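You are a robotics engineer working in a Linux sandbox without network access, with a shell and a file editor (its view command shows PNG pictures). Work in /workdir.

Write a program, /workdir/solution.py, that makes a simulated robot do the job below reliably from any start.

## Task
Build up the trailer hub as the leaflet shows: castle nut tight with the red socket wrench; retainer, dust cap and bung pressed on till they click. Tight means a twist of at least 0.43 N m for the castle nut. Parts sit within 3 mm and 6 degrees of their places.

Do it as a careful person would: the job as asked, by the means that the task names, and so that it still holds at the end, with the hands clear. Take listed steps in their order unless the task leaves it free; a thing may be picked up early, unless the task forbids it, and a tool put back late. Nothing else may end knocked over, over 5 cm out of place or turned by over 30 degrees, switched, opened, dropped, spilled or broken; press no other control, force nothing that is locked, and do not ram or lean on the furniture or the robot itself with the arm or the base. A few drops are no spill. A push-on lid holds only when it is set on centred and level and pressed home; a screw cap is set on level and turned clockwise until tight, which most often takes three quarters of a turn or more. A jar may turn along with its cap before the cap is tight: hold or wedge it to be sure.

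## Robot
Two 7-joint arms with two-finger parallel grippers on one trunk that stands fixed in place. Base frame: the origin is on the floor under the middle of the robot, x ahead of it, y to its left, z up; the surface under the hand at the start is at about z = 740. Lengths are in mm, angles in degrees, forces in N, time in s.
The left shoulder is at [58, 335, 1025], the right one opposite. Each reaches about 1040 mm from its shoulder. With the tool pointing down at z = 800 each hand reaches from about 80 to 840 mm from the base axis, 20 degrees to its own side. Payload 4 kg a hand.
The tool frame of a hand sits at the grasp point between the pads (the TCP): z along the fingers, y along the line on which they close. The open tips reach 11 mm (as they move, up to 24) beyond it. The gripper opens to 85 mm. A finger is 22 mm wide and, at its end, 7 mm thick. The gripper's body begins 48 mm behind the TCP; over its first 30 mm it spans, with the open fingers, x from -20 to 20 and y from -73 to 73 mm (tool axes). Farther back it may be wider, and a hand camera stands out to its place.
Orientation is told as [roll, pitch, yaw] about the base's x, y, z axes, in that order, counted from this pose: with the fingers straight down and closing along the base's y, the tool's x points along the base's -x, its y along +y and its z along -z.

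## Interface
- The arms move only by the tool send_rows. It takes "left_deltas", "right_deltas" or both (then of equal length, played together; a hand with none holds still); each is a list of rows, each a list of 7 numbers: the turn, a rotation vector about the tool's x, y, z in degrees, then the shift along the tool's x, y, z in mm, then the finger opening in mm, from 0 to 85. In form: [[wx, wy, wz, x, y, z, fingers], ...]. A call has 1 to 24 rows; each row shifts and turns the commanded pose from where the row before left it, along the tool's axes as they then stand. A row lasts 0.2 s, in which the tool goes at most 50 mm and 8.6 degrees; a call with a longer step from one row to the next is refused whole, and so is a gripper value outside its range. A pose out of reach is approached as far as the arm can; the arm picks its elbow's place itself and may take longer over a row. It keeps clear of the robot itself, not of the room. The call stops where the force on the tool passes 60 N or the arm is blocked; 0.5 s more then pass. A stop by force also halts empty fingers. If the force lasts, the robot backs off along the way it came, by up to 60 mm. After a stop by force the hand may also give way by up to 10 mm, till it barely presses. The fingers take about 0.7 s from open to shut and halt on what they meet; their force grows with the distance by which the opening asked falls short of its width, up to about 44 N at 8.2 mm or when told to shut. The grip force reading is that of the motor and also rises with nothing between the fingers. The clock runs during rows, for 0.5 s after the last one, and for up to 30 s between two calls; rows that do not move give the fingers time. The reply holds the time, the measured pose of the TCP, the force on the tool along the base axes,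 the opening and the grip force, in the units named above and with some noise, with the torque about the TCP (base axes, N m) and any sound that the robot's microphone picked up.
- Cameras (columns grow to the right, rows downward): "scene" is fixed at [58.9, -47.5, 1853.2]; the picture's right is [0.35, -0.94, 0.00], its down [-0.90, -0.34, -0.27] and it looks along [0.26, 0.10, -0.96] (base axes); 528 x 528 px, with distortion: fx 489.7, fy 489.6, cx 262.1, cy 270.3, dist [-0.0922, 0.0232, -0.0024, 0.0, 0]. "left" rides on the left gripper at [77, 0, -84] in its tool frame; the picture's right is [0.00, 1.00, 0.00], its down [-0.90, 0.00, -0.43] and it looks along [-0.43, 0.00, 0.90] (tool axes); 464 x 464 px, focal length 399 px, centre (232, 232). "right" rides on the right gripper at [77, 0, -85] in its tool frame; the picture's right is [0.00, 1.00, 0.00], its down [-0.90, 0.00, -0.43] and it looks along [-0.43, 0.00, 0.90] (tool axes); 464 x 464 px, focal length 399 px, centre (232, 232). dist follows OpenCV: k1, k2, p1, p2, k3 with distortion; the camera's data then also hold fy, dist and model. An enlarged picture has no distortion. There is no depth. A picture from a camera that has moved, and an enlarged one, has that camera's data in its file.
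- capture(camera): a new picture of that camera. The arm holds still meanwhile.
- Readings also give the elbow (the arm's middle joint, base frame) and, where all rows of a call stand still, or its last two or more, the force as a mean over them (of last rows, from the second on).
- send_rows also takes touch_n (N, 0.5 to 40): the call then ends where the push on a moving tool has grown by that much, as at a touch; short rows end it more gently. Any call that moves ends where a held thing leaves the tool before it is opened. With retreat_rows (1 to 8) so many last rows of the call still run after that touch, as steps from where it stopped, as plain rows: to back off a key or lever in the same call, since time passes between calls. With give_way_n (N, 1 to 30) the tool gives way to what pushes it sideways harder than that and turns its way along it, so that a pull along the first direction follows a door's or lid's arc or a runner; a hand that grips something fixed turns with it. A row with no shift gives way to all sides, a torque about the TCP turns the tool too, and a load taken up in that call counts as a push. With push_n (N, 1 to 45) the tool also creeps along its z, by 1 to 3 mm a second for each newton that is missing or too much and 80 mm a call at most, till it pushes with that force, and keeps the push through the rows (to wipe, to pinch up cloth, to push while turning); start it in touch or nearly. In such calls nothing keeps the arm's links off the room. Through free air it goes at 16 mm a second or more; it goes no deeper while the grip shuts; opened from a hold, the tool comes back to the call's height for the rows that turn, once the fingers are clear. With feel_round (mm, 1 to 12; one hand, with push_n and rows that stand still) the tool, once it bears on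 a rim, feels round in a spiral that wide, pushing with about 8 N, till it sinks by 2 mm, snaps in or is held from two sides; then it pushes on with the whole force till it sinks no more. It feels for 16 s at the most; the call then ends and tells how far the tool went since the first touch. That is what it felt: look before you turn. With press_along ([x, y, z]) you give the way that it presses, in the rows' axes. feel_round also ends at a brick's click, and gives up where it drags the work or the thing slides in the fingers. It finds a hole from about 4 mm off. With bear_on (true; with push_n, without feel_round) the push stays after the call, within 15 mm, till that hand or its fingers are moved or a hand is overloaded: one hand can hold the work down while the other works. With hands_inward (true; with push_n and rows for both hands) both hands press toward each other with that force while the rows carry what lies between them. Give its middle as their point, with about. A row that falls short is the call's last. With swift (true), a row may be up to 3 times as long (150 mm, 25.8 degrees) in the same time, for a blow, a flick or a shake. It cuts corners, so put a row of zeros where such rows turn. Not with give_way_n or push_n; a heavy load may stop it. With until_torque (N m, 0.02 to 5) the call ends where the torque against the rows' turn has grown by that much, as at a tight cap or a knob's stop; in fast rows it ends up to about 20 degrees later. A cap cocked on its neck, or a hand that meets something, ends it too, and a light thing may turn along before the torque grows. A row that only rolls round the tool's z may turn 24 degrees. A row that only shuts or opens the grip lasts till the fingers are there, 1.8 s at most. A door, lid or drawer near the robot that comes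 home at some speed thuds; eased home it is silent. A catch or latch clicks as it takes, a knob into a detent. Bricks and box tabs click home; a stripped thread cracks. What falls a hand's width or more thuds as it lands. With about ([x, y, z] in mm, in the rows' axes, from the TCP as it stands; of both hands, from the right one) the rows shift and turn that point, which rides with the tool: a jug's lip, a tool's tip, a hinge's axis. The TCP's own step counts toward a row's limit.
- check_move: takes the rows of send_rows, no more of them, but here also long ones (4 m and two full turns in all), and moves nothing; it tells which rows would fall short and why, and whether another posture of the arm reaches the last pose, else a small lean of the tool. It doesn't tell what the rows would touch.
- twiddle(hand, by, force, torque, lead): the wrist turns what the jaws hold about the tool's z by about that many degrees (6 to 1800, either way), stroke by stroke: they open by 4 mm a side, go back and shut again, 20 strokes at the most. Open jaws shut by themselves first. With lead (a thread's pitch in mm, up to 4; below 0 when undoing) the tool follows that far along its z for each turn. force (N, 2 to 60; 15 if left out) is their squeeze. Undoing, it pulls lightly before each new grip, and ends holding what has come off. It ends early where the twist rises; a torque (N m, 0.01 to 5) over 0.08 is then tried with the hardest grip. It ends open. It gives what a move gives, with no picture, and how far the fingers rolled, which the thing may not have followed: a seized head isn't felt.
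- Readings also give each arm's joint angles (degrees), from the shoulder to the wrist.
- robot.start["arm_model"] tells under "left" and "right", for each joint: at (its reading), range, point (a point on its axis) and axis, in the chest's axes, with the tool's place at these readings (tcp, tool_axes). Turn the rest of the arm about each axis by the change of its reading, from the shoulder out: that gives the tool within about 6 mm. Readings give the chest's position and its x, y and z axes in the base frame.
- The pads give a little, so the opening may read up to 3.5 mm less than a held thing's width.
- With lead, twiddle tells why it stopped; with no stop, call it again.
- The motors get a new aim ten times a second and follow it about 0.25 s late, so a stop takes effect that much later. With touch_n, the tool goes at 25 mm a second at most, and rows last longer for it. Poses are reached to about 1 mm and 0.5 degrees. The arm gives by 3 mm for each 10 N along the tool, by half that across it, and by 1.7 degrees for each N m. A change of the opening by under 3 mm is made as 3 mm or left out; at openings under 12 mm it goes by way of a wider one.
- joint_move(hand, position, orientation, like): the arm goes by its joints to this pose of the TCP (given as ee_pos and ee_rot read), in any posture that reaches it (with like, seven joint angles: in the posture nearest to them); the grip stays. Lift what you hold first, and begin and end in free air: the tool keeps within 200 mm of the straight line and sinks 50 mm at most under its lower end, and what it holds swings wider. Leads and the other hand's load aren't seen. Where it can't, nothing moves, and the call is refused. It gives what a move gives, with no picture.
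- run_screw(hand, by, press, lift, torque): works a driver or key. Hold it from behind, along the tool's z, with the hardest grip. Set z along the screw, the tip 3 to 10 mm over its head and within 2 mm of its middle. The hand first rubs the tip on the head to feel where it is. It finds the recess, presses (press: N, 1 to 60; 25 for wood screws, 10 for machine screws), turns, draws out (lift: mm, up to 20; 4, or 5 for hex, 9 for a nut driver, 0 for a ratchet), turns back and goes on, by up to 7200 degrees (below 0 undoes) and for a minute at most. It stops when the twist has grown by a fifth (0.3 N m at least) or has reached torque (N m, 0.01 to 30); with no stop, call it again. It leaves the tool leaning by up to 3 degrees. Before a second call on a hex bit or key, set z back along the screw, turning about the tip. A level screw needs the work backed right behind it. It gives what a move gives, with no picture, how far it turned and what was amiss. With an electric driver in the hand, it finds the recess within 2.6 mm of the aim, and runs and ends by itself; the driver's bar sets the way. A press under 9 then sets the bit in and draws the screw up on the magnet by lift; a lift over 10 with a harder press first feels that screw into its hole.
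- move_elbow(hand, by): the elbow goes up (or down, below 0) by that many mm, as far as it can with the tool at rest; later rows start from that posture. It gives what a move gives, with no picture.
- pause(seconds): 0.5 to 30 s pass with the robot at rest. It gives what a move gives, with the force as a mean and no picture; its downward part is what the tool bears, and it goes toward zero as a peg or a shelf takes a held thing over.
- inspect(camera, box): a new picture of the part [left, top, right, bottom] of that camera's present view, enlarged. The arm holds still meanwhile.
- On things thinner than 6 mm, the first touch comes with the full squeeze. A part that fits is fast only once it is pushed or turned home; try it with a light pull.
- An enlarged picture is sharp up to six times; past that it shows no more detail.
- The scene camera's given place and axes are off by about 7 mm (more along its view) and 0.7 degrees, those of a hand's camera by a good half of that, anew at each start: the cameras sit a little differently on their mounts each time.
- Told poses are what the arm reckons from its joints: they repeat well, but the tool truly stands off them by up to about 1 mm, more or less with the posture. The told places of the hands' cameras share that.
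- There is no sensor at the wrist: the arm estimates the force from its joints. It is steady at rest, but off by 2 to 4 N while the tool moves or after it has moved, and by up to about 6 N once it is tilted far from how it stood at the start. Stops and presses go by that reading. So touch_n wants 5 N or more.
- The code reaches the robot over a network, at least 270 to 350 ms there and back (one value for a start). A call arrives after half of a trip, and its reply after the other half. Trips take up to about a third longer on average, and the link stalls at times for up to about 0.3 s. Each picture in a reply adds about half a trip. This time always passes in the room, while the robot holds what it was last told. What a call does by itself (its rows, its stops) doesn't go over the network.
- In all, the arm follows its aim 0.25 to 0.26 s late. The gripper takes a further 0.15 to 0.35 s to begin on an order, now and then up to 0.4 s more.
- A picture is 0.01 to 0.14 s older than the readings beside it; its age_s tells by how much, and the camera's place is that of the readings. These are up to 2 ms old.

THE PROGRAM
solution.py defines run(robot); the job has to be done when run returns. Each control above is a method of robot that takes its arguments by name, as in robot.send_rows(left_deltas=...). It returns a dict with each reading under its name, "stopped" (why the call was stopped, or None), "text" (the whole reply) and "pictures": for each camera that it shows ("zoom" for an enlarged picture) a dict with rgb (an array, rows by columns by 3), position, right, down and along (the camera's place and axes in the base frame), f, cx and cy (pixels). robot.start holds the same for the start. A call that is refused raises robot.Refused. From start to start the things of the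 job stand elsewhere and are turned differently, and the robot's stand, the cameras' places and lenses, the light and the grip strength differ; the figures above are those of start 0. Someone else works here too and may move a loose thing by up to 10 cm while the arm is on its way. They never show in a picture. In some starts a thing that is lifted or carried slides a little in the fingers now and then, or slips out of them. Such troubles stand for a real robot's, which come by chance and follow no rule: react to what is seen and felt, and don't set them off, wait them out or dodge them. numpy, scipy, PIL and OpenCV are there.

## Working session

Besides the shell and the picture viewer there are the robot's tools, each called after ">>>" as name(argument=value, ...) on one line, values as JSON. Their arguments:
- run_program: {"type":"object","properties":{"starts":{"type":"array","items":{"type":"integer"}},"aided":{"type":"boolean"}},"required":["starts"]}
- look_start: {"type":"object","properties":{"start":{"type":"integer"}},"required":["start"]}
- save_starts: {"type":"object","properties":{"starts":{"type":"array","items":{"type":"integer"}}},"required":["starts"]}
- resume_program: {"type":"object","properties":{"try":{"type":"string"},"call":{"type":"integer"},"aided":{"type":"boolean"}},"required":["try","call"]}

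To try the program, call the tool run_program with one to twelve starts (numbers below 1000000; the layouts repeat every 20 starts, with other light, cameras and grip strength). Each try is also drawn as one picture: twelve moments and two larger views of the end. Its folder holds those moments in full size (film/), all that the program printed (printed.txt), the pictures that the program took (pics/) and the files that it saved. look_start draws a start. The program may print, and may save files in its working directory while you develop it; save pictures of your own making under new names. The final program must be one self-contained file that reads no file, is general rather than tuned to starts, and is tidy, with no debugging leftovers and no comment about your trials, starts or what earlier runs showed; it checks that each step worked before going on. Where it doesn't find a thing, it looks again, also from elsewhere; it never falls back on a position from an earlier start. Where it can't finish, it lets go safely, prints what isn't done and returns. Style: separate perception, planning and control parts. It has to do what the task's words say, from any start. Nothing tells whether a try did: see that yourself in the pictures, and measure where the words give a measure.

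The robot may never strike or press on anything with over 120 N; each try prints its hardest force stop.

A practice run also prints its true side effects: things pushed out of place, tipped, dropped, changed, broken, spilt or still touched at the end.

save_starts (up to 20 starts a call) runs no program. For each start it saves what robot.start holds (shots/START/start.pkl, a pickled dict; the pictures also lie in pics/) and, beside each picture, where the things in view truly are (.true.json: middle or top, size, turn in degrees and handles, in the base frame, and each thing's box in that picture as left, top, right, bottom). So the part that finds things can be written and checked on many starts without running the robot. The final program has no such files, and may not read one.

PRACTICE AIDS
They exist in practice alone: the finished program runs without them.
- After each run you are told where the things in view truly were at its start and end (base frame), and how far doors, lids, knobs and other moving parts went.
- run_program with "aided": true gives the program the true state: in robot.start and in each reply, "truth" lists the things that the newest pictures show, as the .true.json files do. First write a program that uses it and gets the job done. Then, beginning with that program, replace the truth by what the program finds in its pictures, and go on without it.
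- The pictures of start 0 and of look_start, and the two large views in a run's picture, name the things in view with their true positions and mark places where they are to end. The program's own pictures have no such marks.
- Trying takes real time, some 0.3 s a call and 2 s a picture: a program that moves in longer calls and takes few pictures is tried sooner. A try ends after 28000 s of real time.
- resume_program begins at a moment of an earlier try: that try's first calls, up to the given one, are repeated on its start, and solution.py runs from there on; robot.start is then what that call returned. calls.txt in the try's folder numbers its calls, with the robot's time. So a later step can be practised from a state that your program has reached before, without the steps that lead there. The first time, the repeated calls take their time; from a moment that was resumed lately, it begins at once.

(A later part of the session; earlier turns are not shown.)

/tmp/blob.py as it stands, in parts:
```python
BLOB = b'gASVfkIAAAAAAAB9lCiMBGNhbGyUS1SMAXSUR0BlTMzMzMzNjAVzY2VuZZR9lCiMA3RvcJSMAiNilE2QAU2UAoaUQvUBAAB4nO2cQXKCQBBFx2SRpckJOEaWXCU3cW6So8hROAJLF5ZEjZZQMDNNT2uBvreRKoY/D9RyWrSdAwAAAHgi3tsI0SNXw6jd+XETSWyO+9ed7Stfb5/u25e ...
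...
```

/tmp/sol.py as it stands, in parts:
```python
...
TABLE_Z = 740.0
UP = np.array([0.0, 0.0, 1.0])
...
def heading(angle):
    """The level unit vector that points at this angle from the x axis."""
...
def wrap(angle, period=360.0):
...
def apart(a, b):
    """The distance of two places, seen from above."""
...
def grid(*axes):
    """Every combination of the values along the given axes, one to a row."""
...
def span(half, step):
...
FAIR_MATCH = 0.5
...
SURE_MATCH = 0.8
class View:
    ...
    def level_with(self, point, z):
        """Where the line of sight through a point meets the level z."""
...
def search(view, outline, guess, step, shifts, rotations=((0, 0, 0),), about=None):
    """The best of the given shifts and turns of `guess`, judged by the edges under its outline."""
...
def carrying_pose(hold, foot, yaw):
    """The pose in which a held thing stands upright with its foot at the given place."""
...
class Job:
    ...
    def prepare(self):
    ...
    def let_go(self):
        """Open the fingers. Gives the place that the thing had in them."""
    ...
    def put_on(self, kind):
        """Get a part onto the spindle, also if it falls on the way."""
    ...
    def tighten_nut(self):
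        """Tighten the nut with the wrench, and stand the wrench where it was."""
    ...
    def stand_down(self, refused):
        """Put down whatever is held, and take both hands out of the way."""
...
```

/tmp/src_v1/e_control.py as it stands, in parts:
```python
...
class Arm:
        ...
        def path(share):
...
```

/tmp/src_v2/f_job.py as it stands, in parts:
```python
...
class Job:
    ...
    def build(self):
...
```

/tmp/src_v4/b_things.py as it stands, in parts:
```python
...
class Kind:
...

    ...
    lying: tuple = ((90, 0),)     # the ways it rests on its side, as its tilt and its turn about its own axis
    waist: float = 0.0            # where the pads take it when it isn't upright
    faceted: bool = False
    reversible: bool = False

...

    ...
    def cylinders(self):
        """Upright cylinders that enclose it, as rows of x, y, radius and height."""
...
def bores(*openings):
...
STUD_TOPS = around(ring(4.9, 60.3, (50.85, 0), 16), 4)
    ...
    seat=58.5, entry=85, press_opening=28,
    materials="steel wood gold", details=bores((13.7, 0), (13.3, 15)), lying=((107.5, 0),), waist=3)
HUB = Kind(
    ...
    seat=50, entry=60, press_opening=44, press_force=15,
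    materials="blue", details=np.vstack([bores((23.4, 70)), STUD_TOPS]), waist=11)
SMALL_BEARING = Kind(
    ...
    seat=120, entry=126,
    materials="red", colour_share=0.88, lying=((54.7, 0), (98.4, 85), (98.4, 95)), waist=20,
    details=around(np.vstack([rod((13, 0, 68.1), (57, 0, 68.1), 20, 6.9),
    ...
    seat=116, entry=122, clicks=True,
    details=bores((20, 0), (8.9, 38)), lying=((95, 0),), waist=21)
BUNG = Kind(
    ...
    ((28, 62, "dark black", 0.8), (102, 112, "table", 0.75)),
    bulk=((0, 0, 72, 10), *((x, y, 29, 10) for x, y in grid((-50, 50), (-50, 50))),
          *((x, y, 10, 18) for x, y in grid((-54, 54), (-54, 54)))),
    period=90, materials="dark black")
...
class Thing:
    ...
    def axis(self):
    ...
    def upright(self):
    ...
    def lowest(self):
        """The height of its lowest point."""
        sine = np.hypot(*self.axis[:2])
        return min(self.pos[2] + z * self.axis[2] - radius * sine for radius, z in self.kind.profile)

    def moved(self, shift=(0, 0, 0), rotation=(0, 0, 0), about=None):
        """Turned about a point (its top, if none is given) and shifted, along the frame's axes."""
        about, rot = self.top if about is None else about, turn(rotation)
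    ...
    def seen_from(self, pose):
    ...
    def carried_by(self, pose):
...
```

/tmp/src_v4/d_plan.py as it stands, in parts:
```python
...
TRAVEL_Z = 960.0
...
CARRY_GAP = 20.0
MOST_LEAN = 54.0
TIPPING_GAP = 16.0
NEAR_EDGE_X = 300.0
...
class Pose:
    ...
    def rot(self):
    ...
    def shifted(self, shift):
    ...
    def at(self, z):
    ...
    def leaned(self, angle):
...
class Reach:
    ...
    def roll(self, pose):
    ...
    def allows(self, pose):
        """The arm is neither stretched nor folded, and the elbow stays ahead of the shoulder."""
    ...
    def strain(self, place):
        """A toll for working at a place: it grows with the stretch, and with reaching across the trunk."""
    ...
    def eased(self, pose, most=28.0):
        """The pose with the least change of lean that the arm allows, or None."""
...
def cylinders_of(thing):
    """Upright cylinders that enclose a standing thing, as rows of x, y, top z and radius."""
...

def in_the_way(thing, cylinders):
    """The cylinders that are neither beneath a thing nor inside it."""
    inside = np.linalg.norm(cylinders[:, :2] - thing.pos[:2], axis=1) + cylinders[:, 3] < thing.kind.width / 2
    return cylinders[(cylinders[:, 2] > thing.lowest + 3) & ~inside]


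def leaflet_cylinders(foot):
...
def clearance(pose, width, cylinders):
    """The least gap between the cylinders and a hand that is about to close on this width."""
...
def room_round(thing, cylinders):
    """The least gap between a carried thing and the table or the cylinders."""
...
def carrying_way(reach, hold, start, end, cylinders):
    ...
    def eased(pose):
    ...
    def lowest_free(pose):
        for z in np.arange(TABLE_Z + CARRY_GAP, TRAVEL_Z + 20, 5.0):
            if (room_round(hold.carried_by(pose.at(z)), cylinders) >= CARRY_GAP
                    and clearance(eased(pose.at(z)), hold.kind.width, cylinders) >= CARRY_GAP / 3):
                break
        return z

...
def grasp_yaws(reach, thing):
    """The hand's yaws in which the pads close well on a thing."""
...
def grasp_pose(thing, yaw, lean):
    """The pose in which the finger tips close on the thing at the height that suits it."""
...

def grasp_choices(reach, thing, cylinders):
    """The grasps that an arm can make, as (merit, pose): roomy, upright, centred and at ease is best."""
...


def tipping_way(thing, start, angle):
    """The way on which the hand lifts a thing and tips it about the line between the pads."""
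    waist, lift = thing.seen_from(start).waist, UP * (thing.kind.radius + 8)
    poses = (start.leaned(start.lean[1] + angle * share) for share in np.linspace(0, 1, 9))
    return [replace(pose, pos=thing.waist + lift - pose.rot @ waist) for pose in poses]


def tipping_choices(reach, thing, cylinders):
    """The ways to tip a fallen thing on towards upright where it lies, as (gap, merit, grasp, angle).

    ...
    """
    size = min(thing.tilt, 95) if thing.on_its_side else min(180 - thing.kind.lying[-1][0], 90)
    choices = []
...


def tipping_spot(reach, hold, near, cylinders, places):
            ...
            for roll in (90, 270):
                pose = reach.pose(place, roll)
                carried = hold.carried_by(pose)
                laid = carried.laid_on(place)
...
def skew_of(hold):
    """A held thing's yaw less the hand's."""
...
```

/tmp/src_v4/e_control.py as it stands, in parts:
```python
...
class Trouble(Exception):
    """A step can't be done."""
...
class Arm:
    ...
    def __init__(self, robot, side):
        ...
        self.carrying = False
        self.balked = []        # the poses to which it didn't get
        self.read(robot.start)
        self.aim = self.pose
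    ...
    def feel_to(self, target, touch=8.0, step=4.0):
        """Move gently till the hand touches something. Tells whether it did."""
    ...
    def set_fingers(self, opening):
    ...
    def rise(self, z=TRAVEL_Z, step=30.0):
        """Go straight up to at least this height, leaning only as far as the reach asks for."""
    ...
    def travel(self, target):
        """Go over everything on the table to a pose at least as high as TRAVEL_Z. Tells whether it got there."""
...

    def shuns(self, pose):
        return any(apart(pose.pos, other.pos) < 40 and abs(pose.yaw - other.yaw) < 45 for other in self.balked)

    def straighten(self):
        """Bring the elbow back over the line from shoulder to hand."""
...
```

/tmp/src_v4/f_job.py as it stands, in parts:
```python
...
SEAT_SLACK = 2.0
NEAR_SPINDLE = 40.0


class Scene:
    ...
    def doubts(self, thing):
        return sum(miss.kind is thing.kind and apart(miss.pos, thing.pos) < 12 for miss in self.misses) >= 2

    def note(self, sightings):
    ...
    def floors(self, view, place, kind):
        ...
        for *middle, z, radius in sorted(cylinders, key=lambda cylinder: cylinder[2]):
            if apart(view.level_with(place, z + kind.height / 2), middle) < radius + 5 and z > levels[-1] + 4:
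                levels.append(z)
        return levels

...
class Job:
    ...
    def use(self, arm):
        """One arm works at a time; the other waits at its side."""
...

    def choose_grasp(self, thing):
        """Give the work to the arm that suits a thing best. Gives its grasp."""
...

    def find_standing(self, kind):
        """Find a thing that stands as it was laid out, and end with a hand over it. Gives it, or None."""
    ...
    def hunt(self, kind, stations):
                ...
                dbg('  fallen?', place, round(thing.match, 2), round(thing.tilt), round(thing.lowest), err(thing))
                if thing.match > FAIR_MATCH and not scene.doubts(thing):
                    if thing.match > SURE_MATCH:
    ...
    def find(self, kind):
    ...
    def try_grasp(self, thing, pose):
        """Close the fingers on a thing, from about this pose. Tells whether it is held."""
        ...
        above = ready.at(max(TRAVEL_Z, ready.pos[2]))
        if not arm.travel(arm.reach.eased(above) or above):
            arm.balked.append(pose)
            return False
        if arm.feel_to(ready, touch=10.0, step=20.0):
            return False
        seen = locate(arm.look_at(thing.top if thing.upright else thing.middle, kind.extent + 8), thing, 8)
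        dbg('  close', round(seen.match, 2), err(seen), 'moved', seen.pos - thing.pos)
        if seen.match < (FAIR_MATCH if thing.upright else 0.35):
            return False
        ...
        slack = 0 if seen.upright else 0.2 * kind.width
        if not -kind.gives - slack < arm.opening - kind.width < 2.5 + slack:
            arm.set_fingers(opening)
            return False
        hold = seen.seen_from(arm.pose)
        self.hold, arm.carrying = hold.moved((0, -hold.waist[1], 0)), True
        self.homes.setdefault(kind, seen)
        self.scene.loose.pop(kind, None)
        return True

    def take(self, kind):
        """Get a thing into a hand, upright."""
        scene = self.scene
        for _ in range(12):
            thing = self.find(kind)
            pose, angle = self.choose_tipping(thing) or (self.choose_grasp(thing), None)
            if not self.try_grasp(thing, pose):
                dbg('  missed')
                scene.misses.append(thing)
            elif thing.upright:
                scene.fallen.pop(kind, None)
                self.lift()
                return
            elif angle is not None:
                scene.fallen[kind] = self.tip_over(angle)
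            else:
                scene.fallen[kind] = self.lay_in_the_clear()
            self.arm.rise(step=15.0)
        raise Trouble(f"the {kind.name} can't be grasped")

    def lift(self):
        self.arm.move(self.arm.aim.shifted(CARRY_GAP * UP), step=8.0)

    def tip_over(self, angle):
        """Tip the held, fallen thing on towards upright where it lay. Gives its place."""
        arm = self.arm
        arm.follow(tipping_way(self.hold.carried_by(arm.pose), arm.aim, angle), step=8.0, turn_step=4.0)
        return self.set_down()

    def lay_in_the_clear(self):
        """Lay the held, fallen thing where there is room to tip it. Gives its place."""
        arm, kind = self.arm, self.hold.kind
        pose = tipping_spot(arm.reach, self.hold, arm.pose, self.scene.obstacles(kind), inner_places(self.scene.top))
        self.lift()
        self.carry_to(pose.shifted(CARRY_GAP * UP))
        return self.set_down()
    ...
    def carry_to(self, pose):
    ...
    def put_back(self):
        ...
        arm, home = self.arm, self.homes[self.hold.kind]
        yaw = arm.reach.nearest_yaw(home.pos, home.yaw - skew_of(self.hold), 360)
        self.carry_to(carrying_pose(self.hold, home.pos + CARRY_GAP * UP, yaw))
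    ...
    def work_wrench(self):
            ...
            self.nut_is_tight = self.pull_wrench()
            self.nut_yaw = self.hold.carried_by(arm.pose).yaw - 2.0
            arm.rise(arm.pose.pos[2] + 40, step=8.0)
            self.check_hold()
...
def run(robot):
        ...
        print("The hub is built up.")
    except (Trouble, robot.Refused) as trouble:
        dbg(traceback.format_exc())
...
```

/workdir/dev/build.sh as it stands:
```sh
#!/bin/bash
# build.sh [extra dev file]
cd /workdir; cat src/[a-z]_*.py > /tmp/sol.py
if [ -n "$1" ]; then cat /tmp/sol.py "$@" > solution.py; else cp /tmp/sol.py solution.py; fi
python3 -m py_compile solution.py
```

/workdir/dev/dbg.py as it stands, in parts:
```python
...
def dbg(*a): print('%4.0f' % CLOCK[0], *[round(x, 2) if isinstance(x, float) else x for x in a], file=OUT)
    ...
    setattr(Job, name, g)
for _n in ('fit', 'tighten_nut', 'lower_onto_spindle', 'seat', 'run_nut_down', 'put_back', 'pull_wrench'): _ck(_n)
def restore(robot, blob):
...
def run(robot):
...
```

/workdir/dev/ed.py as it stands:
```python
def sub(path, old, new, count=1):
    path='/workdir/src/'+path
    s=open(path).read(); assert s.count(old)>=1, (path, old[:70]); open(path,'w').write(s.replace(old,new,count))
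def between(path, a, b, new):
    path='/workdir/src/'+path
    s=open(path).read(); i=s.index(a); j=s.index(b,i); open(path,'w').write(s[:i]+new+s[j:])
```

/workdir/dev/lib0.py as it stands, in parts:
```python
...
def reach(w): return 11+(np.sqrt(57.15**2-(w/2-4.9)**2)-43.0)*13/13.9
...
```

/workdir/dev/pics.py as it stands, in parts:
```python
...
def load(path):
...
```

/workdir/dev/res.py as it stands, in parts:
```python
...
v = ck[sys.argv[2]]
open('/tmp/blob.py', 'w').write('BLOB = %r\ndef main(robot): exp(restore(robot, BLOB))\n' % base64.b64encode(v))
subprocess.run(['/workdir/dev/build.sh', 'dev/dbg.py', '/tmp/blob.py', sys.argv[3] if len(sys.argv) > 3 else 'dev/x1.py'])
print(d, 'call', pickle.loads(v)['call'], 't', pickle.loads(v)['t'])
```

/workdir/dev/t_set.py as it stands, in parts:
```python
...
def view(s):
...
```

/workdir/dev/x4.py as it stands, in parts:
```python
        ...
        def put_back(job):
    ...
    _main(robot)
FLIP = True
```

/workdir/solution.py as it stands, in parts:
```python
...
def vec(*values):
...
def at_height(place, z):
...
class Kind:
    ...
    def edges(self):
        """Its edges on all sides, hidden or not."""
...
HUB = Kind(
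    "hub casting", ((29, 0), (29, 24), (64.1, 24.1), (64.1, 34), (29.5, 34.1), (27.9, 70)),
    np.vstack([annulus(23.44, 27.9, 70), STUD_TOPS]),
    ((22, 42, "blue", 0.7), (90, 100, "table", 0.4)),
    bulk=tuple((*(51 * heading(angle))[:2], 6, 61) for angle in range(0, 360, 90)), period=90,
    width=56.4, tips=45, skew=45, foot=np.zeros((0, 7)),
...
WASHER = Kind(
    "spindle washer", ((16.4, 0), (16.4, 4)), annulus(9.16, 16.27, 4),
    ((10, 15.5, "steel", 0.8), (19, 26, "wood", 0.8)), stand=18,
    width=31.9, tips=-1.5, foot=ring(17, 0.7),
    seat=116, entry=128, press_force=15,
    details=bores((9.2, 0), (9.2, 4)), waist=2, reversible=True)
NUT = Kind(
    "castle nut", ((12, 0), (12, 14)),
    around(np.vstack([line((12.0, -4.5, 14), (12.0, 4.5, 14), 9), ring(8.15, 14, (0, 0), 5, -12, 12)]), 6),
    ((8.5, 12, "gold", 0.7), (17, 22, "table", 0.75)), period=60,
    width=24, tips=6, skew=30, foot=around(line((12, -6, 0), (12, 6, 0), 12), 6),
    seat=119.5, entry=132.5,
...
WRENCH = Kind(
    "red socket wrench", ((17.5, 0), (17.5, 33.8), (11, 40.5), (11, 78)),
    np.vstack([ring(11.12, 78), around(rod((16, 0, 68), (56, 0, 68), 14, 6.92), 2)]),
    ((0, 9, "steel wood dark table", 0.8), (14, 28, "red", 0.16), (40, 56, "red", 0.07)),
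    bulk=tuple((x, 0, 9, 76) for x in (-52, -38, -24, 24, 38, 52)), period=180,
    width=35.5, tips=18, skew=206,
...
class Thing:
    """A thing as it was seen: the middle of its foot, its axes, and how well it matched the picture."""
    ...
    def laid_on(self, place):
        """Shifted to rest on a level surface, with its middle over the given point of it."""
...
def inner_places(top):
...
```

```bash
cd /workdir; cp -r src /tmp/src_v5; sed -i 's/^FLIP = True/FLIP = False/' dev/x4.py; cat > /tmp/e1.py <<'E'
import sys; sys.path.insert(0,'/workdir/dev')
from ed import *
# things
sub('b_things.py','''    waist: float = 0.0            # where the pads take it when it isn't upright
''','''    waist: float = 0.0            # where the pads take it when it isn't upright
    upset: float = 90.0           # how far it is tipped at one go when it is upside down
''')
sub('b_things.py','lying=((107.5, 0),), waist=3)','lying=((107.5, 0),), waist=3, upset=72.5)')
sub('b_things.py','''details=np.vstack([bores((23.4, 70)), STUD_TOPS]), waist=11)''','''details=np.vstack([bores((23.4, 70)), STUD_TOPS]), lying=((143, 45), (90, 0)),
    waist=11, upset=104)''')
sub('b_things.py','(98.4, 95)), waist=20,','(98.4, 95)), waist=20, upset=82,')
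sub('b_things.py','lying=((95, 0),), waist=21)','lying=((95, 0),), waist=21, upset=85)')
sub('b_things.py','''    bulk=((0, 0, 72, 10), *((x, y, 29, 10) for x, y in grid((-50, 50), (-50, 50))),
          *((x, y, 10, 18) for x, y in grid((-54, 54), (-54, 54)))),''','''    bulk=((0, 0, 70, 10), *((x, y, 10, 18) for x, y in grid((-54, 54), (-54, 54))),
          *((x, y, 16, 10) for x, y in grid(span(55, 55 / 3), span(55, 55 / 3)) if max(abs(x), abs(y)) > 50)),''')
sub('b_things.py','''        sine = np.hypot(*self.axis[:2])
        return min(self.pos[2] + z * self.axis[2] - radius * sine for radius, z in self.kind.profile)
''','''        sine = np.hypot(*self.axis[:2])
        body = [z * self.axis[2] - radius * sine for radius, z in self.kind.profile]
        prongs = [self.rot[2] @ (x, y, z - radius) - 0.8 * radius for x, y, radius, z in self.kind.bulk]
        return self.pos[2] + min(body + prongs if self.on_its_side else body)
''')
# planning
sub('d_plan.py','''def in_the_way(thing, cylinders):
    """The cylinders that are neither beneath a thing nor inside it."""
    inside = np.linalg.norm(cylinders[:, :2] - thing.pos[:2], axis=1) + cylinders[:, 3] < thing.kind.width / 2
    return cylinders[(cylinders[:, 2] > thing.lowest + 3) & ~inside]
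''','''def in_the_way(thing, cylinders):
    """The cylinders that are neither beneath a thing nor inside it, and what stands out of it when it lies."""
    inside = np.linalg.norm(cylinders[:, :2] - thing.pos[:2], axis=1) + cylinders[:, 3] < thing.kind.width / 2
    prongs = cylinders_of(thing)[::-1][:len(thing.kind.bulk) if thing.on_its_side else 0]
    return np.vstack([cylinders[(cylinders[:, 2] > thing.lowest + 3) & ~inside], prongs])
''')
sub('d_plan.py','''            if (room_round(hold.carried_by(pose.at(z)), cylinders) >= CARRY_GAP
                    and clearance(eased(pose.at(z)), hold.kind.width, cylinders) >= CARRY_GAP / 3):
''','''            raised = eased(pose.at(z))
            if (room_round(hold.carried_by(raised), cylinders) >= CARRY_GAP
                    and clearance(raised, hold.kind.width, cylinders) >= CARRY_GAP / 3):
''')
between('d_plan.py','def grasp_choices','def tipping_way','''def grasp_choices(reach, thing, cylinders, leans):
    """The grasps that an arm can make, as (gap, merit, pose): roomy, upright, centred and at ease is best.

    For each yaw, the hand takes the first of the leans that the arm allows.
    """
    choices = []
    for yaw in grasp_yaws(reach, thing):
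        centred = next(filter(reach.allows, (grasp_pose(thing, yaw, lean) for lean in leans)), None)
        raised = centred and reach.eased(centred.at(TRAVEL_Z))
        if raised is None:
            continue
        for aside in (0, -3, 3, -6, 6):
            pose = centred.shifted(aside * heading(yaw))
            gap = clearance(pose, thing.kind.width, cylinders)
            merit = (min(gap, 30) + 4 * min(gap - 8, 0) - 1.2 * abs(pose.lean[1]) - 2 * abs(aside)
                     - 0.02 * abs(reach.roll(pose) - 180) - 0.05 * abs(raised.lean[1]) - reach.strain(thing.pos))
            choices.append((gap, merit, pose))
    return choices


''')
sub('d_plan.py','''min(180 - thing.kind.lying[-1][0], 90)''','''thing.kind.upset''')
sub('d_plan.py','''                pose = reach.pose(place, roll)
                carried''','''                pose = reach.pose(place, roll).leaned(near.lean[1])
                carried''')
sub('d_plan.py','MOST_LEAN = 54.0\n','EASY_LEAN = 18.0\nMOST_LEAN = 54.0\n')
# control
sub('e_control.py','''        self.balked = []        # the poses to which it didn't get
''','''        self.failures = []      # the poses in which it failed to grasp
''')
between('e_control.py','    def shuns','    def straighten','')
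# job
sub('f_job.py','''        return sum(miss.kind is thing.kind and apart(miss.pos, thing.pos) < 12 for miss in self.misses) >= 2
''','''        """Whether a sighting lies where grasps have failed before, more often than its match makes up for."""
        misses = sum(miss.kind is thing.kind and apart(miss.pos, thing.pos) < 12 for miss in self.misses)
        return misses >= (5 if thing.match > SURE_MATCH else 2)

    def in_core(self, place):
        """Whether a place is so near the spindle that only a thing threaded onto it can be there."""
        return apart(place, self.spindle.pos) < 32
''')
sub('f_job.py','''            if apart(view.level_with(place, z + kind.height / 2), middle) < radius + 5 and z > levels[-1] + 4:
                levels.append(z)
''','''            beneath = apart(view.level_with(place, z + kind.height / 2), middle) < radius + 5
            if beneath and z > levels[-1] + 4 and (radius > 32 or not self.in_core(middle)):
                levels.append(z)
''')
between('f_job.py','    def choose_grasp','    def find_standing','''    def preference(self, arm, pose):
        """Merit for keeping to the working arm, less a toll for each like grasp that has failed."""
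        merit = 3.0 * (arm is self.arm)
        for other in self.arms:
            for failed in other.failures:
                if apart(pose.pos, failed.pos) < 30:
                    merit -= 15 * (abs(wrap(pose.yaw - failed.yaw, 180)) < 25)
                    merit -= 25 * (other is arm and abs(pose.yaw - failed.yaw) < 45
                                   and abs(pose.lean[1] - failed.lean[1]) < 10)
        return merit

    def choose_grasp(self, thing):
        """Give the work to the arm that suits a thing best. Gives its grasp, which leans far only for room."""
        obstacles = in_the_way(thing, self.scene.obstacles(thing.kind))
        choices = []
        for leans in (sorted(span(EASY_LEAN, 1.0), key=abs), [-15.0], [15.0], [-25.0], [25.0], [-35.0], [35.0]):
            choices += [(merit + self.preference(arm, pose), gap, arm, pose) for arm in self.arms
                        for gap, merit, pose in grasp_choices(arm.reach, thing, obstacles, leans)]
            choices.sort(key=lambda choice: -choice[0])
            if choices and choices[0][1] > 4:
                break
        if not choices:
            raise Trouble(f"the {thing.kind.name} is out of reach")
        _, gap, arm, pose = choices[0]
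        dbg('  grasp', arm.side, thing.pos, 'roll', round(arm.reach.roll(pose)), 'lean', pose.lean[1], 'aside', round(apart(pose.pos, grasp_pose(thing, pose.yaw, pose.lean[1]).pos)), 'gap', round(gap))
        self.use(arm)
        return pose

    def choose_tipping(self, thing):
        """Give the work to an arm that can tip a fallen thing where it lies. Gives its grasp and angle, or None."""
        if thing.tilt < 30 or thing.lowest > TABLE_Z + 4:
            return None
        obstacles = self.scene.obstacles(thing.kind)
        choices = [(merit + 12 * (arm is self.arm) + preference, arm, grasp, angle) for arm in self.arms
                   for gap, merit, grasp, angle in tipping_choices(arm.reach, thing, obstacles)
                   if gap > TIPPING_GAP and (preference := self.preference(arm, grasp)) > -50]
        if not choices:
            return None
        _, arm, grasp, angle = max(choices, key=lambda choice: choice[0])
        dbg('  tip', arm.side, round(thing.tilt), 'roll', round(arm.reach.roll(grasp)), grasp.lean[1], angle)
        self.use(arm)
        return grasp, angle

''')
sub('f_job.py','if thing.match > FAIR_MATCH and not scene.doubts(thing):','if thing.match > FAIR_MATCH and not (scene.doubts(thing) or scene.in_core(thing.middle)):')
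sub('f_job.py','''        if not arm.travel(arm.reach.eased(above) or above):
            arm.balked.append(pose)
            return False
        if arm.feel_to(ready, touch=10.0, step=20.0):
''','''        if not arm.travel(arm.reach.eased(above) or above) or arm.feel_to(ready, touch=10.0, step=20.0):
''')
sub('f_job.py','else 0.35):','else 0.3):')
between('f_job.py','        if not -kind.gives - slack','    def tip_over','''        hold = seen.seen_from(arm.pose)
        if not (-kind.gives - slack < arm.opening - kind.width < 2.5 + slack and self.lift(hold)):
            arm.set_fingers(opening)
            return False
        self.homes.setdefault(kind, seen)
        self.scene.loose.pop(kind, None)
        return True

    def lift(self, hold):
        """Raise what the fingers have closed on a little. Tells whether it came along."""
        arm = self.arm
        start = arm.aim
        self.hold, arm.carrying = hold.moved((0, -hold.waist[1], 0)), True
        if arm.feel_to(start.shifted(LIFT * UP), touch=35.0):
            self.hold, arm.carrying = None, False
            arm.feel_to(start)
        return arm.carrying

    def take(self, kind):
        """Get a thing into a hand, upright."""
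        scene = self.scene
        for _ in range(12):
            thing = self.find(kind)
            pose, angle = self.choose_tipping(thing) or (self.choose_grasp(thing), None)
            if not self.try_grasp(thing, pose):
                dbg('  missed')
                scene.misses.append(thing)
                self.arm.failures.append(pose)
            elif thing.upright and abs(pose.lean[1]) <= EASY_LEAN:
                scene.fallen.pop(kind, None)
                return
            elif angle is not None:
                scene.fallen[kind] = self.tip_over(angle)
            else:
                scene.fallen[kind] = self.lay_in_the_clear()
            self.arm.rise(step=15.0)
        raise Trouble(f"the {kind.name} can't be grasped")

''')
sub('f_job.py','''        self.lift()
        self.carry_to(pose.shifted''','''        self.carry_to(pose.shifted''')
sub('f_job.py','skew_of(self.hold), 360)','skew_of(self.hold), home.kind.period or 90)')
sub('f_job.py','.yaw - 2.0\n','.yaw\n')
sub('f_job.py','NEAR_SPINDLE = 40.0\n','NEAR_SPINDLE = 40.0\n')
sub('f_job.py','start.shifted(LIFT * UP)','start.shifted(CARRY_GAP * UP)')
sub('f_job.py','    except (Trouble, robot.Refused) as trouble:','    except Exception as trouble:')
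E
python3 /tmp/e1.py; grep -n 'tipping_way' src/*
```

```text
src/d_plan.py:290:def tipping_way(thing, start, angle):
src/d_plan.py:312:        way = [start, *tipping_way(thing, start, angle), grasp_pose(thing, yaw, first + angle)]
src/f_job.py:362:        arm.follow(tipping_way(self.hold.carried_by(arm.pose), arm.aim, angle), step=8.0, turn_step=4.0)
```

```bash
cd /workdir; python3 --version; cat > /tmp/e2.py <<'E'
import sys; sys.path.insert(0,'/workdir/dev')
from ed import *
sub('d_plan.py','''    waist, lift = thing.seen_from(start).waist, UP * (thing.kind.radius + 8)
    poses = (start.leaned(start.lean[1] + angle * share) for share in np.linspace(0, 1, 9))
    return [replace(pose, pos=thing.waist + lift - pose.rot @ waist) for pose in poses]
''','''    pivot = thing.waist + UP * (TABLE_Z - thing.lowest + thing.kind.radius + 8)
    poses = (start.leaned(start.lean[1] + angle * share) for share in np.linspace(0, 1, 9))
    return [replace(pose, pos=pivot - pose.rot @ thing.seen_from(start).waist) for pose in poses]
''')
sub('f_job.py','''        hold = seen.seen_from(arm.pose)
        if not (-kind.gives - slack < arm.opening - kind.width < 2.5 + slack and self.lift(hold)):
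            arm.set_fingers(opening)
            return False
        self.homes.setdefault(kind, seen)
        self.scene.loose.pop(kind, None)
        return True

    def lift(self, hold):
        """Raise what the fingers have closed on a little. Tells whether it came along."""
        arm = self.arm
        start = arm.aim
        self.hold, arm.carrying = hold.moved((0, -hold.waist[1], 0)), True
''','''        if -kind.gives - slack < arm.opening - kind.width < 2.5 + slack and self.lift(seen):
            return True
        arm.set_fingers(opening)
        return False

    def lift(self, thing):
        """Raise the thing on which the fingers have closed a little. Tells whether it came along."""
        arm = self.arm
        start, hold = arm.aim, thing.seen_from(arm.pose)
        self.homes.setdefault(thing.kind, thing)
        self.scene.loose.pop(thing.kind, None)
        self.hold, arm.carrying = hold.moved((0, -hold.waist[1], 0)), True
''')
sub('f_job.py','''        choices = [(merit + 12 * (arm is self.arm) + preference, arm, grasp, angle) for arm in self.arms
                   for gap, merit, grasp, angle in tipping_choices(arm.reach, thing, obstacles)
                   if gap > TIPPING_GAP and (preference := self.preference(arm, grasp)) > -50]
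''','''        choices = [(merit + 12 * (arm is self.arm) + self.preference(arm, grasp), arm, grasp, angle)
                   for arm in self.arms for gap, merit, grasp, angle in tipping_choices(arm.reach, thing, obstacles)
                   if gap > TIPPING_GAP and self.preference(arm, grasp) > -50]
''')
E
python3 /tmp/e2.py; dev/build.sh dev/dbg.py; cat /tmp/t_plan.py | head -40; cat dev/logs.py; cat dev/t_fuzz.py
```

```text
Python 3.13.15
import sys,pickle,glob,time; sys.path.insert(0,'/workdir')
import solution as S
from solution import *
d=glob.glob('/workdir/runs/040_start3')[0]; ck=pickle.load(open(d+'/ck.pkl','rb')); print(list(ck))
st=pickle.loads(ck[list(ck)[0]]); sc=Scene(); sc.__dict__.update(S._dec(st['scene']))
sc.top=ndimage.binary_fill_holes(sc.top)
for kind,tilt,spin in ((LARGE_BEARING,107.5,0),(WRENCH,54.7,0),(WRENCH,98.4,85),(CAP,180,0),(BUNG,44,0),(HUB,60,0),(NUT,90,0)):
  for sign in (1,-1):
    r=Reach(sign); rot=Rotation.from_euler('zyz',[spin,tilt,30],degrees=True).as_matrix()
    th=Thing(kind,vec(0,0,0),rot).laid_on(at_height(sc.spindle.pos+vec(-20,130*sign,0),740))
    ob=sc.obstacles(kind); ch=grasp_choices(r,th,in_the_way(th,ob)); m,pose=max(ch,key=lambda c:c[0])
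    t0=time.time(); p=tipping_spot(r,th.seen_from(pose),pose,ob,inner_places(sc.top))
    laid=th.seen_from(pose).carried_by(p)
    print(kind.name,tilt,sign,'here',[(round(g),round(m),s.lean[1],a) for g,m,s,a in tipping_choices(r,th,ob)],'spot',p.pos,round(r.roll(p)),[(round(g),s.lean[1],a) for g,m,s,a in tipping_choices(r,laid,ob)],round(time.time()-t0,1))
  print(sc.lookalikes(kind)[:,4].sum(), len(sc.lookalikes(kind)))
import sys, glob, pickle, numpy as np, cv2
sys.path.insert(0, '/tmp'); import importlib, sol
from sol import *
sol.dbg = lambda *a: None
np.set_printoptions(precision=1, suppress=True, linewidth=220, legacy='1.25')
KINDS = {k.name: k for k in LOOSE + (SPINDLE,)}
def entries(pattern, name):
    for d in sorted(glob.glob('/workdir/runs/%s' % pattern)):
        try: log = pickle.load(open(d + '/log.pkl', 'rb'))
        except Exception: continue
        for e in log:
            if e[0] != name: continue
            v = View.__new__(View); v.__dict__.update(e[1])
            a = [Thing(KINDS[x[0]], x[1], x[2]) if isinstance(x, tuple) and isinstance(x[0], str) else KINDS[x] if isinstance(x, str) else x for x in e[2]]
            yield d.split('/')[-1], v, a, e[3], e[4]
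def draw(v, outline, things, size=400):
    k = size / v.rgb.shape[0]; im = cv2.resize(v.rgb, None, fx=k, fy=k, interpolation=cv2.INTER_AREA if k < 1 else cv2.INTER_CUBIC).copy()
    for t, c in zip(things, ((0, 255, 0), (255, 0, 255), (255, 255, 0))):
        for p in (v.project(trace(v, outline, t)[0]) + 0.5) * k: cv2.circle(im, (int(p[0]), int(p[1])), 1, c, -1)
    return im
def sheet(ims, cols, out, labels=None):
    if labels:
        for im, l in zip(ims, labels): cv2.putText(im, l, (3, 14), 0, 0.45, (255, 255, 0), 1)
    ims = ims + [ims[0] * 0] * (-len(ims) % cols)
    cv2.imwrite(out, np.vstack([np.hstack(ims[i:i + cols]) for i in range(0, len(ims), cols)])[..., ::-1])
from pics import *
import time, traceback, warnings, multiprocessing as mp
warnings.simplefilter('error', RuntimeWarning)
fs=sorted(glob.glob('/workdir/runs/041_*/pics/*.png')); fs=[f for f in fs if 'scene' not in f]
def one(seed):
    r=np.random.default_rng(seed); v=load(fs[r.integers(len(fs))]); k=LOOSE[seed%10]
    px=r.uniform(-0.3,1.3,2)*v.rgb.shape[0]; d=v.rot@vec(*((px-v.centre)/v.focal),1)
    if d[2]>-0.2: return
    place=v.level_with(v.pos+d,750); floors=[740.]+sorted(r.uniform(745,895,r.integers(2)).tolist()); t0=time.process_time()
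    try:
        f=locate_fallen(v,k,place,floors); g=locate(v,f,8); locate_on_spindle(v,k,place)
        for reach in (Reach(1),Reach(-1)):
            cyl=np.array([(500,0,880,20.)]); ch=grasp_choices(reach,f,cyl); tipping_choices(reach,f,cyl)
            if ch: squared_up(reach,g,ch[0][1].yaw)
    except Exception: return seed,k.name,v.focal,traceback.format_exc()[-500:]
    if time.process_time()-t0>25: return seed,k.name,v.focal,time.process_time()-t0
if __name__=='__main__':
    cv2.setNumThreads(1)
    with mp.Pool(2) as P:
        for r in P.imap_unordered(one,range(int(sys.argv[1]),int(sys.argv[2]))):
            if r: print(*r,flush=True)
```

```bash
cd /workdir; cat > dev/t_plan.py <<'E'
import sys,pickle,glob,time,types; sys.path.insert(0,'/workdir')
import solution as S
from solution import *
def job_of(run,label):
    ck=pickle.load(open(glob.glob('/workdir/runs/'+run)[0]+'/ck.pkl','rb'))
    st=pickle.loads(ck[label]); job=Job.__new__(Job); job.scene=Scene(); job.scene.__dict__.update(S._dec(st['scene']))
    job.scene.top=ndimage.binary_fill_holes(job.scene.top)
    job.arms=[types.SimpleNamespace(reach=Reach(s),side=n,failures=[],park=lambda:0) for s,n in ((1,'left'),(-1,'right'))]; job.arm=job.arms[0]
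    return job
if __name__=='__main__':
  rng=np.random.default_rng(int(sys.argv[1]))
  for kind,tilt,spin,label in ((WRENCH,54.7,0,'tighten_nut'),(WRENCH,98.4,85,'tighten_nut'),(HUB,180,0,'fit_hub_casting'),(HUB,143,45,'fit_hub_casting'),(HUB,90,0,'fit_hub_casting'),(WASHER,0,0,'fit_spindle_washer'),(NUT,90,0,'fit_castle_nut')):
    for n in range(5):
        job=job_of('041_start%d'%rng.choice([10,11,12,13,14,15,16,17,18]),label); sc=job.scene; sc.loose.pop(kind,None)
        rot=Rotation.from_euler('zyz',[spin,tilt,rng.uniform(0,360)],degrees=True).as_matrix()
        ob=sc.obstacles(kind)
        while True:
            p=sc.spindle.pos+heading(rng.uniform(0,360))*rng.uniform(60,250 if kind.extent>30 else 110)
            th=Thing(kind,vec(0,0,0),rot).laid_on(at_height(p,740))
            pts=th.pos+kind.edges[:,:3]@th.rot.T
            d=np.maximum(np.linalg.norm(pts[:,None,:2]-ob[:,:2],axis=2)-ob[:,3],pts[:,None,2]-ob[:,2]).min()
            if d>1 and p[0]>300: break
        t0=time.time(); S.OUT.truncate(0); S.OUT.seek(0)
        try: pose,angle=job.choose_tipping(th) or (job.choose_grasp(th),None)
        except Trouble as e: print(kind.name,e); continue
        msg=S.OUT.getvalue().strip()[3:]
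        if angle is None and not (th.upright and abs(pose.lean[1])<=18):
            r=job.arm.reach; hold=th.seen_from(pose); q=tipping_spot(r,hold,pose,ob,inner_places(sc.top)); laid=hold.carried_by(q)
            way=carrying_way(r,hold,pose.shifted(20*UP),q.shifted(20*UP),ob)
            msg+=' | spot %s roll %d gaps %s leans %s'%(q.pos,r.roll(q),[round(g) for g,*_ in tipping_choices(r,laid,ob)],sorted({round(w.lean[1]) for w in way})[::40] +[round(max(w.lean[1] for w in way))])
        print(kind.name[:8],tilt,'d',round(d),msg,round(time.time()-t0,1))
E
OMP_NUM_THREADS=1 python3 dev/t_plan.py 1
```

```text
red sock 54.7 d 36  grasp right [396.5 239.1 754.3] roll 77 lean -15.0 aside 6 gap 8 | spot [ 431.1 -203.6  780.2] roll 93 gaps [79] leans [-15, -15] 0.7
red sock 54.7 d 35  grasp right [326.7 216.3 754.3] roll 126 lean -15.0 aside 6 gap 8 | spot [ 431.1 -203.6  780.2] roll 93 gaps [79] leans [-15, -15] 0.6
red sock 54.7 d 5  grasp left [311.7 103.5 754.3] roll 136 lean 0.0 aside 0 gap -9 | spot [438.5 332.5 780.7] roll 272 gaps [65] leans [0, 0] 0.6
red sock 54.7 d 7  grasp left [375.9 269.7 754.3] roll 296 lean -15.0 aside 6 gap 8 | spot [432.5 444.7 780.2] roll 266 gaps [38] leans [-15, -15] 0.5
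red sock 54.7 d 4  grasp left [486.7 187.9 754.3] roll 163 lean 0.0 aside 0 gap -11 | spot [509.2 296.5 780.7] roll 91 gaps [44] leans [0, 0] 0.6
red sock 98.4 d 38  grasp left [551.1 188.8 762.3] roll 289 lean 0.0 aside 0 gap 34 | spot [479.6 221.9 774.2] roll 267 gaps [41, 39] leans [0, 0] 1.0
red sock 98.4 d 3  grasp right [ 516.9 -150.8  762.3] roll 214 lean 0.0 aside 0 gap 2 | spot [ 582.  -354.8  774.2] roll 87 gaps [37, 28] leans [0, 0] 0.8
red sock 98.4 d 102  grasp left [565.4 269.7 762.3] roll 105 lean 0.0 aside 0 gap 34 | spot [547.9 365.3 774.2] roll 92 gaps [43, 41] leans [0, 0] 0.9
red sock 98.4 d 66  grasp left [297.5 -39.7 762.3] roll 97 lean 0.0 aside 0 gap 34 | spot [431.9 186.2 774.2] roll 92 gaps [35, 24] leans [0, 0] 1.2
red sock 98.4 d 43  grasp right [ 602.8 -104.9  762.3] roll 331 lean 0.0 aside 0 gap 34 | spot [ 621.5 -246.5  774.2] roll 268 gaps [54, 47] leans [0, 0] 1.1
hub cast 180 d 19  tip left 180 roll 77 -50.0 104 0.0
hub cast 180 d 1  grasp left [ 371.5 -108.6  810. ] roll 109 lean 0.0 aside 0 gap 32 | spot [474.  384.  810.6] roll 90 gaps [13, 38] leans [0, 0] 0.6
hub cast 180 d 22  grasp left [417.9 240.5 810. ] roll 198 lean 0.0 aside 0 gap 39 | spot [510.  348.  810.6] roll 270 gaps [33, 52] leans [0, 0] 0.9
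hub cast 180 d 12  tip left 180 roll 293 -50.0 104 0.0
hub cast 180 d 34  tip left 180 roll 89 -50.0 104 0.0
hub cast 143 d 3  grasp left [575.1 112.  812.7] roll 188 lean 0.0 aside 0 gap 31 | spot [478.3 217.8 815.5] roll 268 gaps [44, 28] leans [0, 0] 0.6
hub cast 143 d 23  grasp left [584.3  80.5 812.7] roll 234 lean 0.0 aside 0 gap 38 | spot [549.7 217.9 815.5] roll 268 gaps [40, 35] leans [0, 0] 1.2
hub cast 143 d 1  grasp left [579.5 245.1 812.7] roll 266 lean 0.0 aside 0 gap 19 | spot [512.7 405.8 815.5] roll 271 gaps [53, 49] leans [0, 0] 0.8
hub cast 143 d 3  grasp left [475.4  34.6 812.7] roll 141 lean 0.0 aside 0 gap 36 | spot [476.9 405.8 815.5] roll 91 gaps [40, 31] leans [0, 0] 0.8
hub cast 143 d 30  grasp left [571.2 222.9 812.7] roll 153 lean 0.0 aside 0 gap 41 | spot [545.3 297.6 815.5] roll 91 gaps [25, 44] leans [0, 0] 0.9
hub cast 90 d 26  grasp left [338.2  78.1 804.1] roll 172 lean 0.0 aside 0 gap 23 | spot [445.8 226.7 815.7] roll 266 gaps [42, 24] leans [0, 0] 1.2
hub cast 90 d 62  grasp left [350.9 193.1 804.1] roll 31 lean 0.0 aside 0 gap 23 | spot [434.3 252.3 815.7] roll 93 gaps [52, 24] leans [0, 0] 1.1
hub cast 90 d 53  tip left 90 roll 94 54.0 -90.0 0.0
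hub cast 90 d 11  tip right 90 roll 103 -36.0 90.0 0.0
hub cast 90 d 11  tip left 90 roll 58 -36.0 90.0 0.0
spindle  0 d 3  grasp right [470.  -89.7 740. ] roll 310 lean 0.0 aside 3 gap 3 0.6
spindle  0 d 17  grasp left [583.2 121.4 740. ] roll 160 lean 0.0 aside 0 gap 3 0.5
spindle  0 d 3  grasp left [431.   59.9 740. ] roll 120 lean -15.0 aside 3 gap 4 0.2
spindle  0 d 5  grasp right [523.7 -92.5 740. ] roll 279 lean 0.0 aside 6 gap 7 0.1
spindle  0 d 13  grasp left [529.3 114.6 740. ] roll 190 lean 0.0 aside 3 gap 8 0.1
castle n 90 d 11  grasp right [569.2 -26.4 752. ] roll 178 lean -15.0 aside 6 gap 3 | spot [ 620.4 -470.7  767.3] roll 90 gaps [39, 48] leans [-15, -15] 1.0
castle n 90 d 6  grasp left [380.  182.6 752. ] roll 145 lean 15.0 aside 6 gap 4 | spot [545.7 357.6 767.3] roll 88 gaps [38, 25] leans [15, 15] 1.0
castle n 90 d 16  grasp left [572.3 116.1 752. ] roll 232 lean 0.0 aside 6 gap 8 | spot [472.9 425.4 767.8] roll 269 gaps [55, 18] leans [0, 0] 0.6
castle n 90 d 4  grasp right [617.3 -13.7 752. ] roll 105 lean 25.0 aside 6 gap -10 | spot [ 615.6 -456.1  766.6] roll 88 gaps [54, 53] leans [25, 25] 0.9
castle n 90 d 11  grasp left [336.7  45.7 752. ] roll 172 lean 0.0 aside 0 gap -11 | spot [546.  347.5 767.8] roll 90 gaps [39, 26] leans [0, 0] 1.0
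```

```bash
cd /workdir; head -5 runs/043_start10/calls.txt; cat > dev/res2.py <<'E'
# res2.py RUN TIME X Y: resume after a fall at that time, from the last checkpoint before it
import sys, glob, pickle, base64, subprocess, re
d = glob.glob('/workdir/runs/%s' % sys.argv[1])[0]; ck = pickle.load(open(d + '/ck.pkl', 'rb')); T = float(sys.argv[2])
k, v = [(k, v) for k, v in ck.items() if pickle.loads(v)['t'] <= T and k.startswith(('lower', 'put_back'))][-1]
open('/tmp/blob.py', 'w').write('''BLOB = %r
def main(robot):
    job = restore(robot, BLOB); kind = job.hold.kind
    job.hold = None
    for a in job.arms: a.carrying = False; a.__dict__.setdefault('failures', [])
    job.scene.fallen[kind] = vec(%s, %s, 760)
    if kind is WRENCH: job.tighten_nut()
    else: job.put_on(kind)
    print('done')
''' % (base64.b64encode(v), sys.argv[3], sys.argv[4]))
subprocess.run(['/workdir/dev/build.sh', 'dev/dbg.py', '/tmp/blob.py'])
print(d, k, [l[:90] for l in open(d + '/calls.txt') if (m := re.search(r'([\d.]+) s', l)) and T <= float(m[1]) < T + 3])
E
python3 dev/res2.py 043_start10 1260 560 -170
```

```text
1 5.5 s send_rows
2 6.9 s send_rows
3 12.6 s send_rows
4 14.0 s send_rows
5 15.6 s send_rows
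/workdir/runs/043_start10 lower_onto_spindle_red_socket_wrench++ ['557 1260.2 s send_rows\n', '558 1261.7 s send_rows\n']
```

```bash
cd /workdir; cat > dev/x6.py <<'E'
# wrench or hub dropped again and again
def main(robot):
    global RNG, CHANCE
    seed = int(abs(robot.start['left_ee_pos'][0]) * 10) + int(robot.start['pictures']['left']['rgb'].sum())
    RNG = np.random.default_rng(seed)
    job = Job(robot); job.prepare()
    kind = HUB if seed % 3 == 0 else WRENCH
    try:
        while CLOCK[0] < 750:
            dbg('== take')
            try:
                job.take(kind)
                DROPS.clear(); CHANCE = 1
                pose = carrying_pose(job.hold, at_height(job.axis + heading(RNG.uniform(0, 360)) * (130 if kind is HUB else 0), 905), job.arm.reach.pose(job.axis, RNG.uniform(40, 320)).yaw)
                job.carry_to(pose)
                CHANCE = 0
            except Slipped:
                CHANCE = 0
                job.scene.fallen[kind] = job.let_go()
        job.take(kind); job.put_back(); print('done')
    except Trouble as e: print(e)
    job.stand_down(robot.Refused)
E
dev/build.sh dev/dbg.py dev/x4.py dev/x6.py
```

```text
(no output)
```

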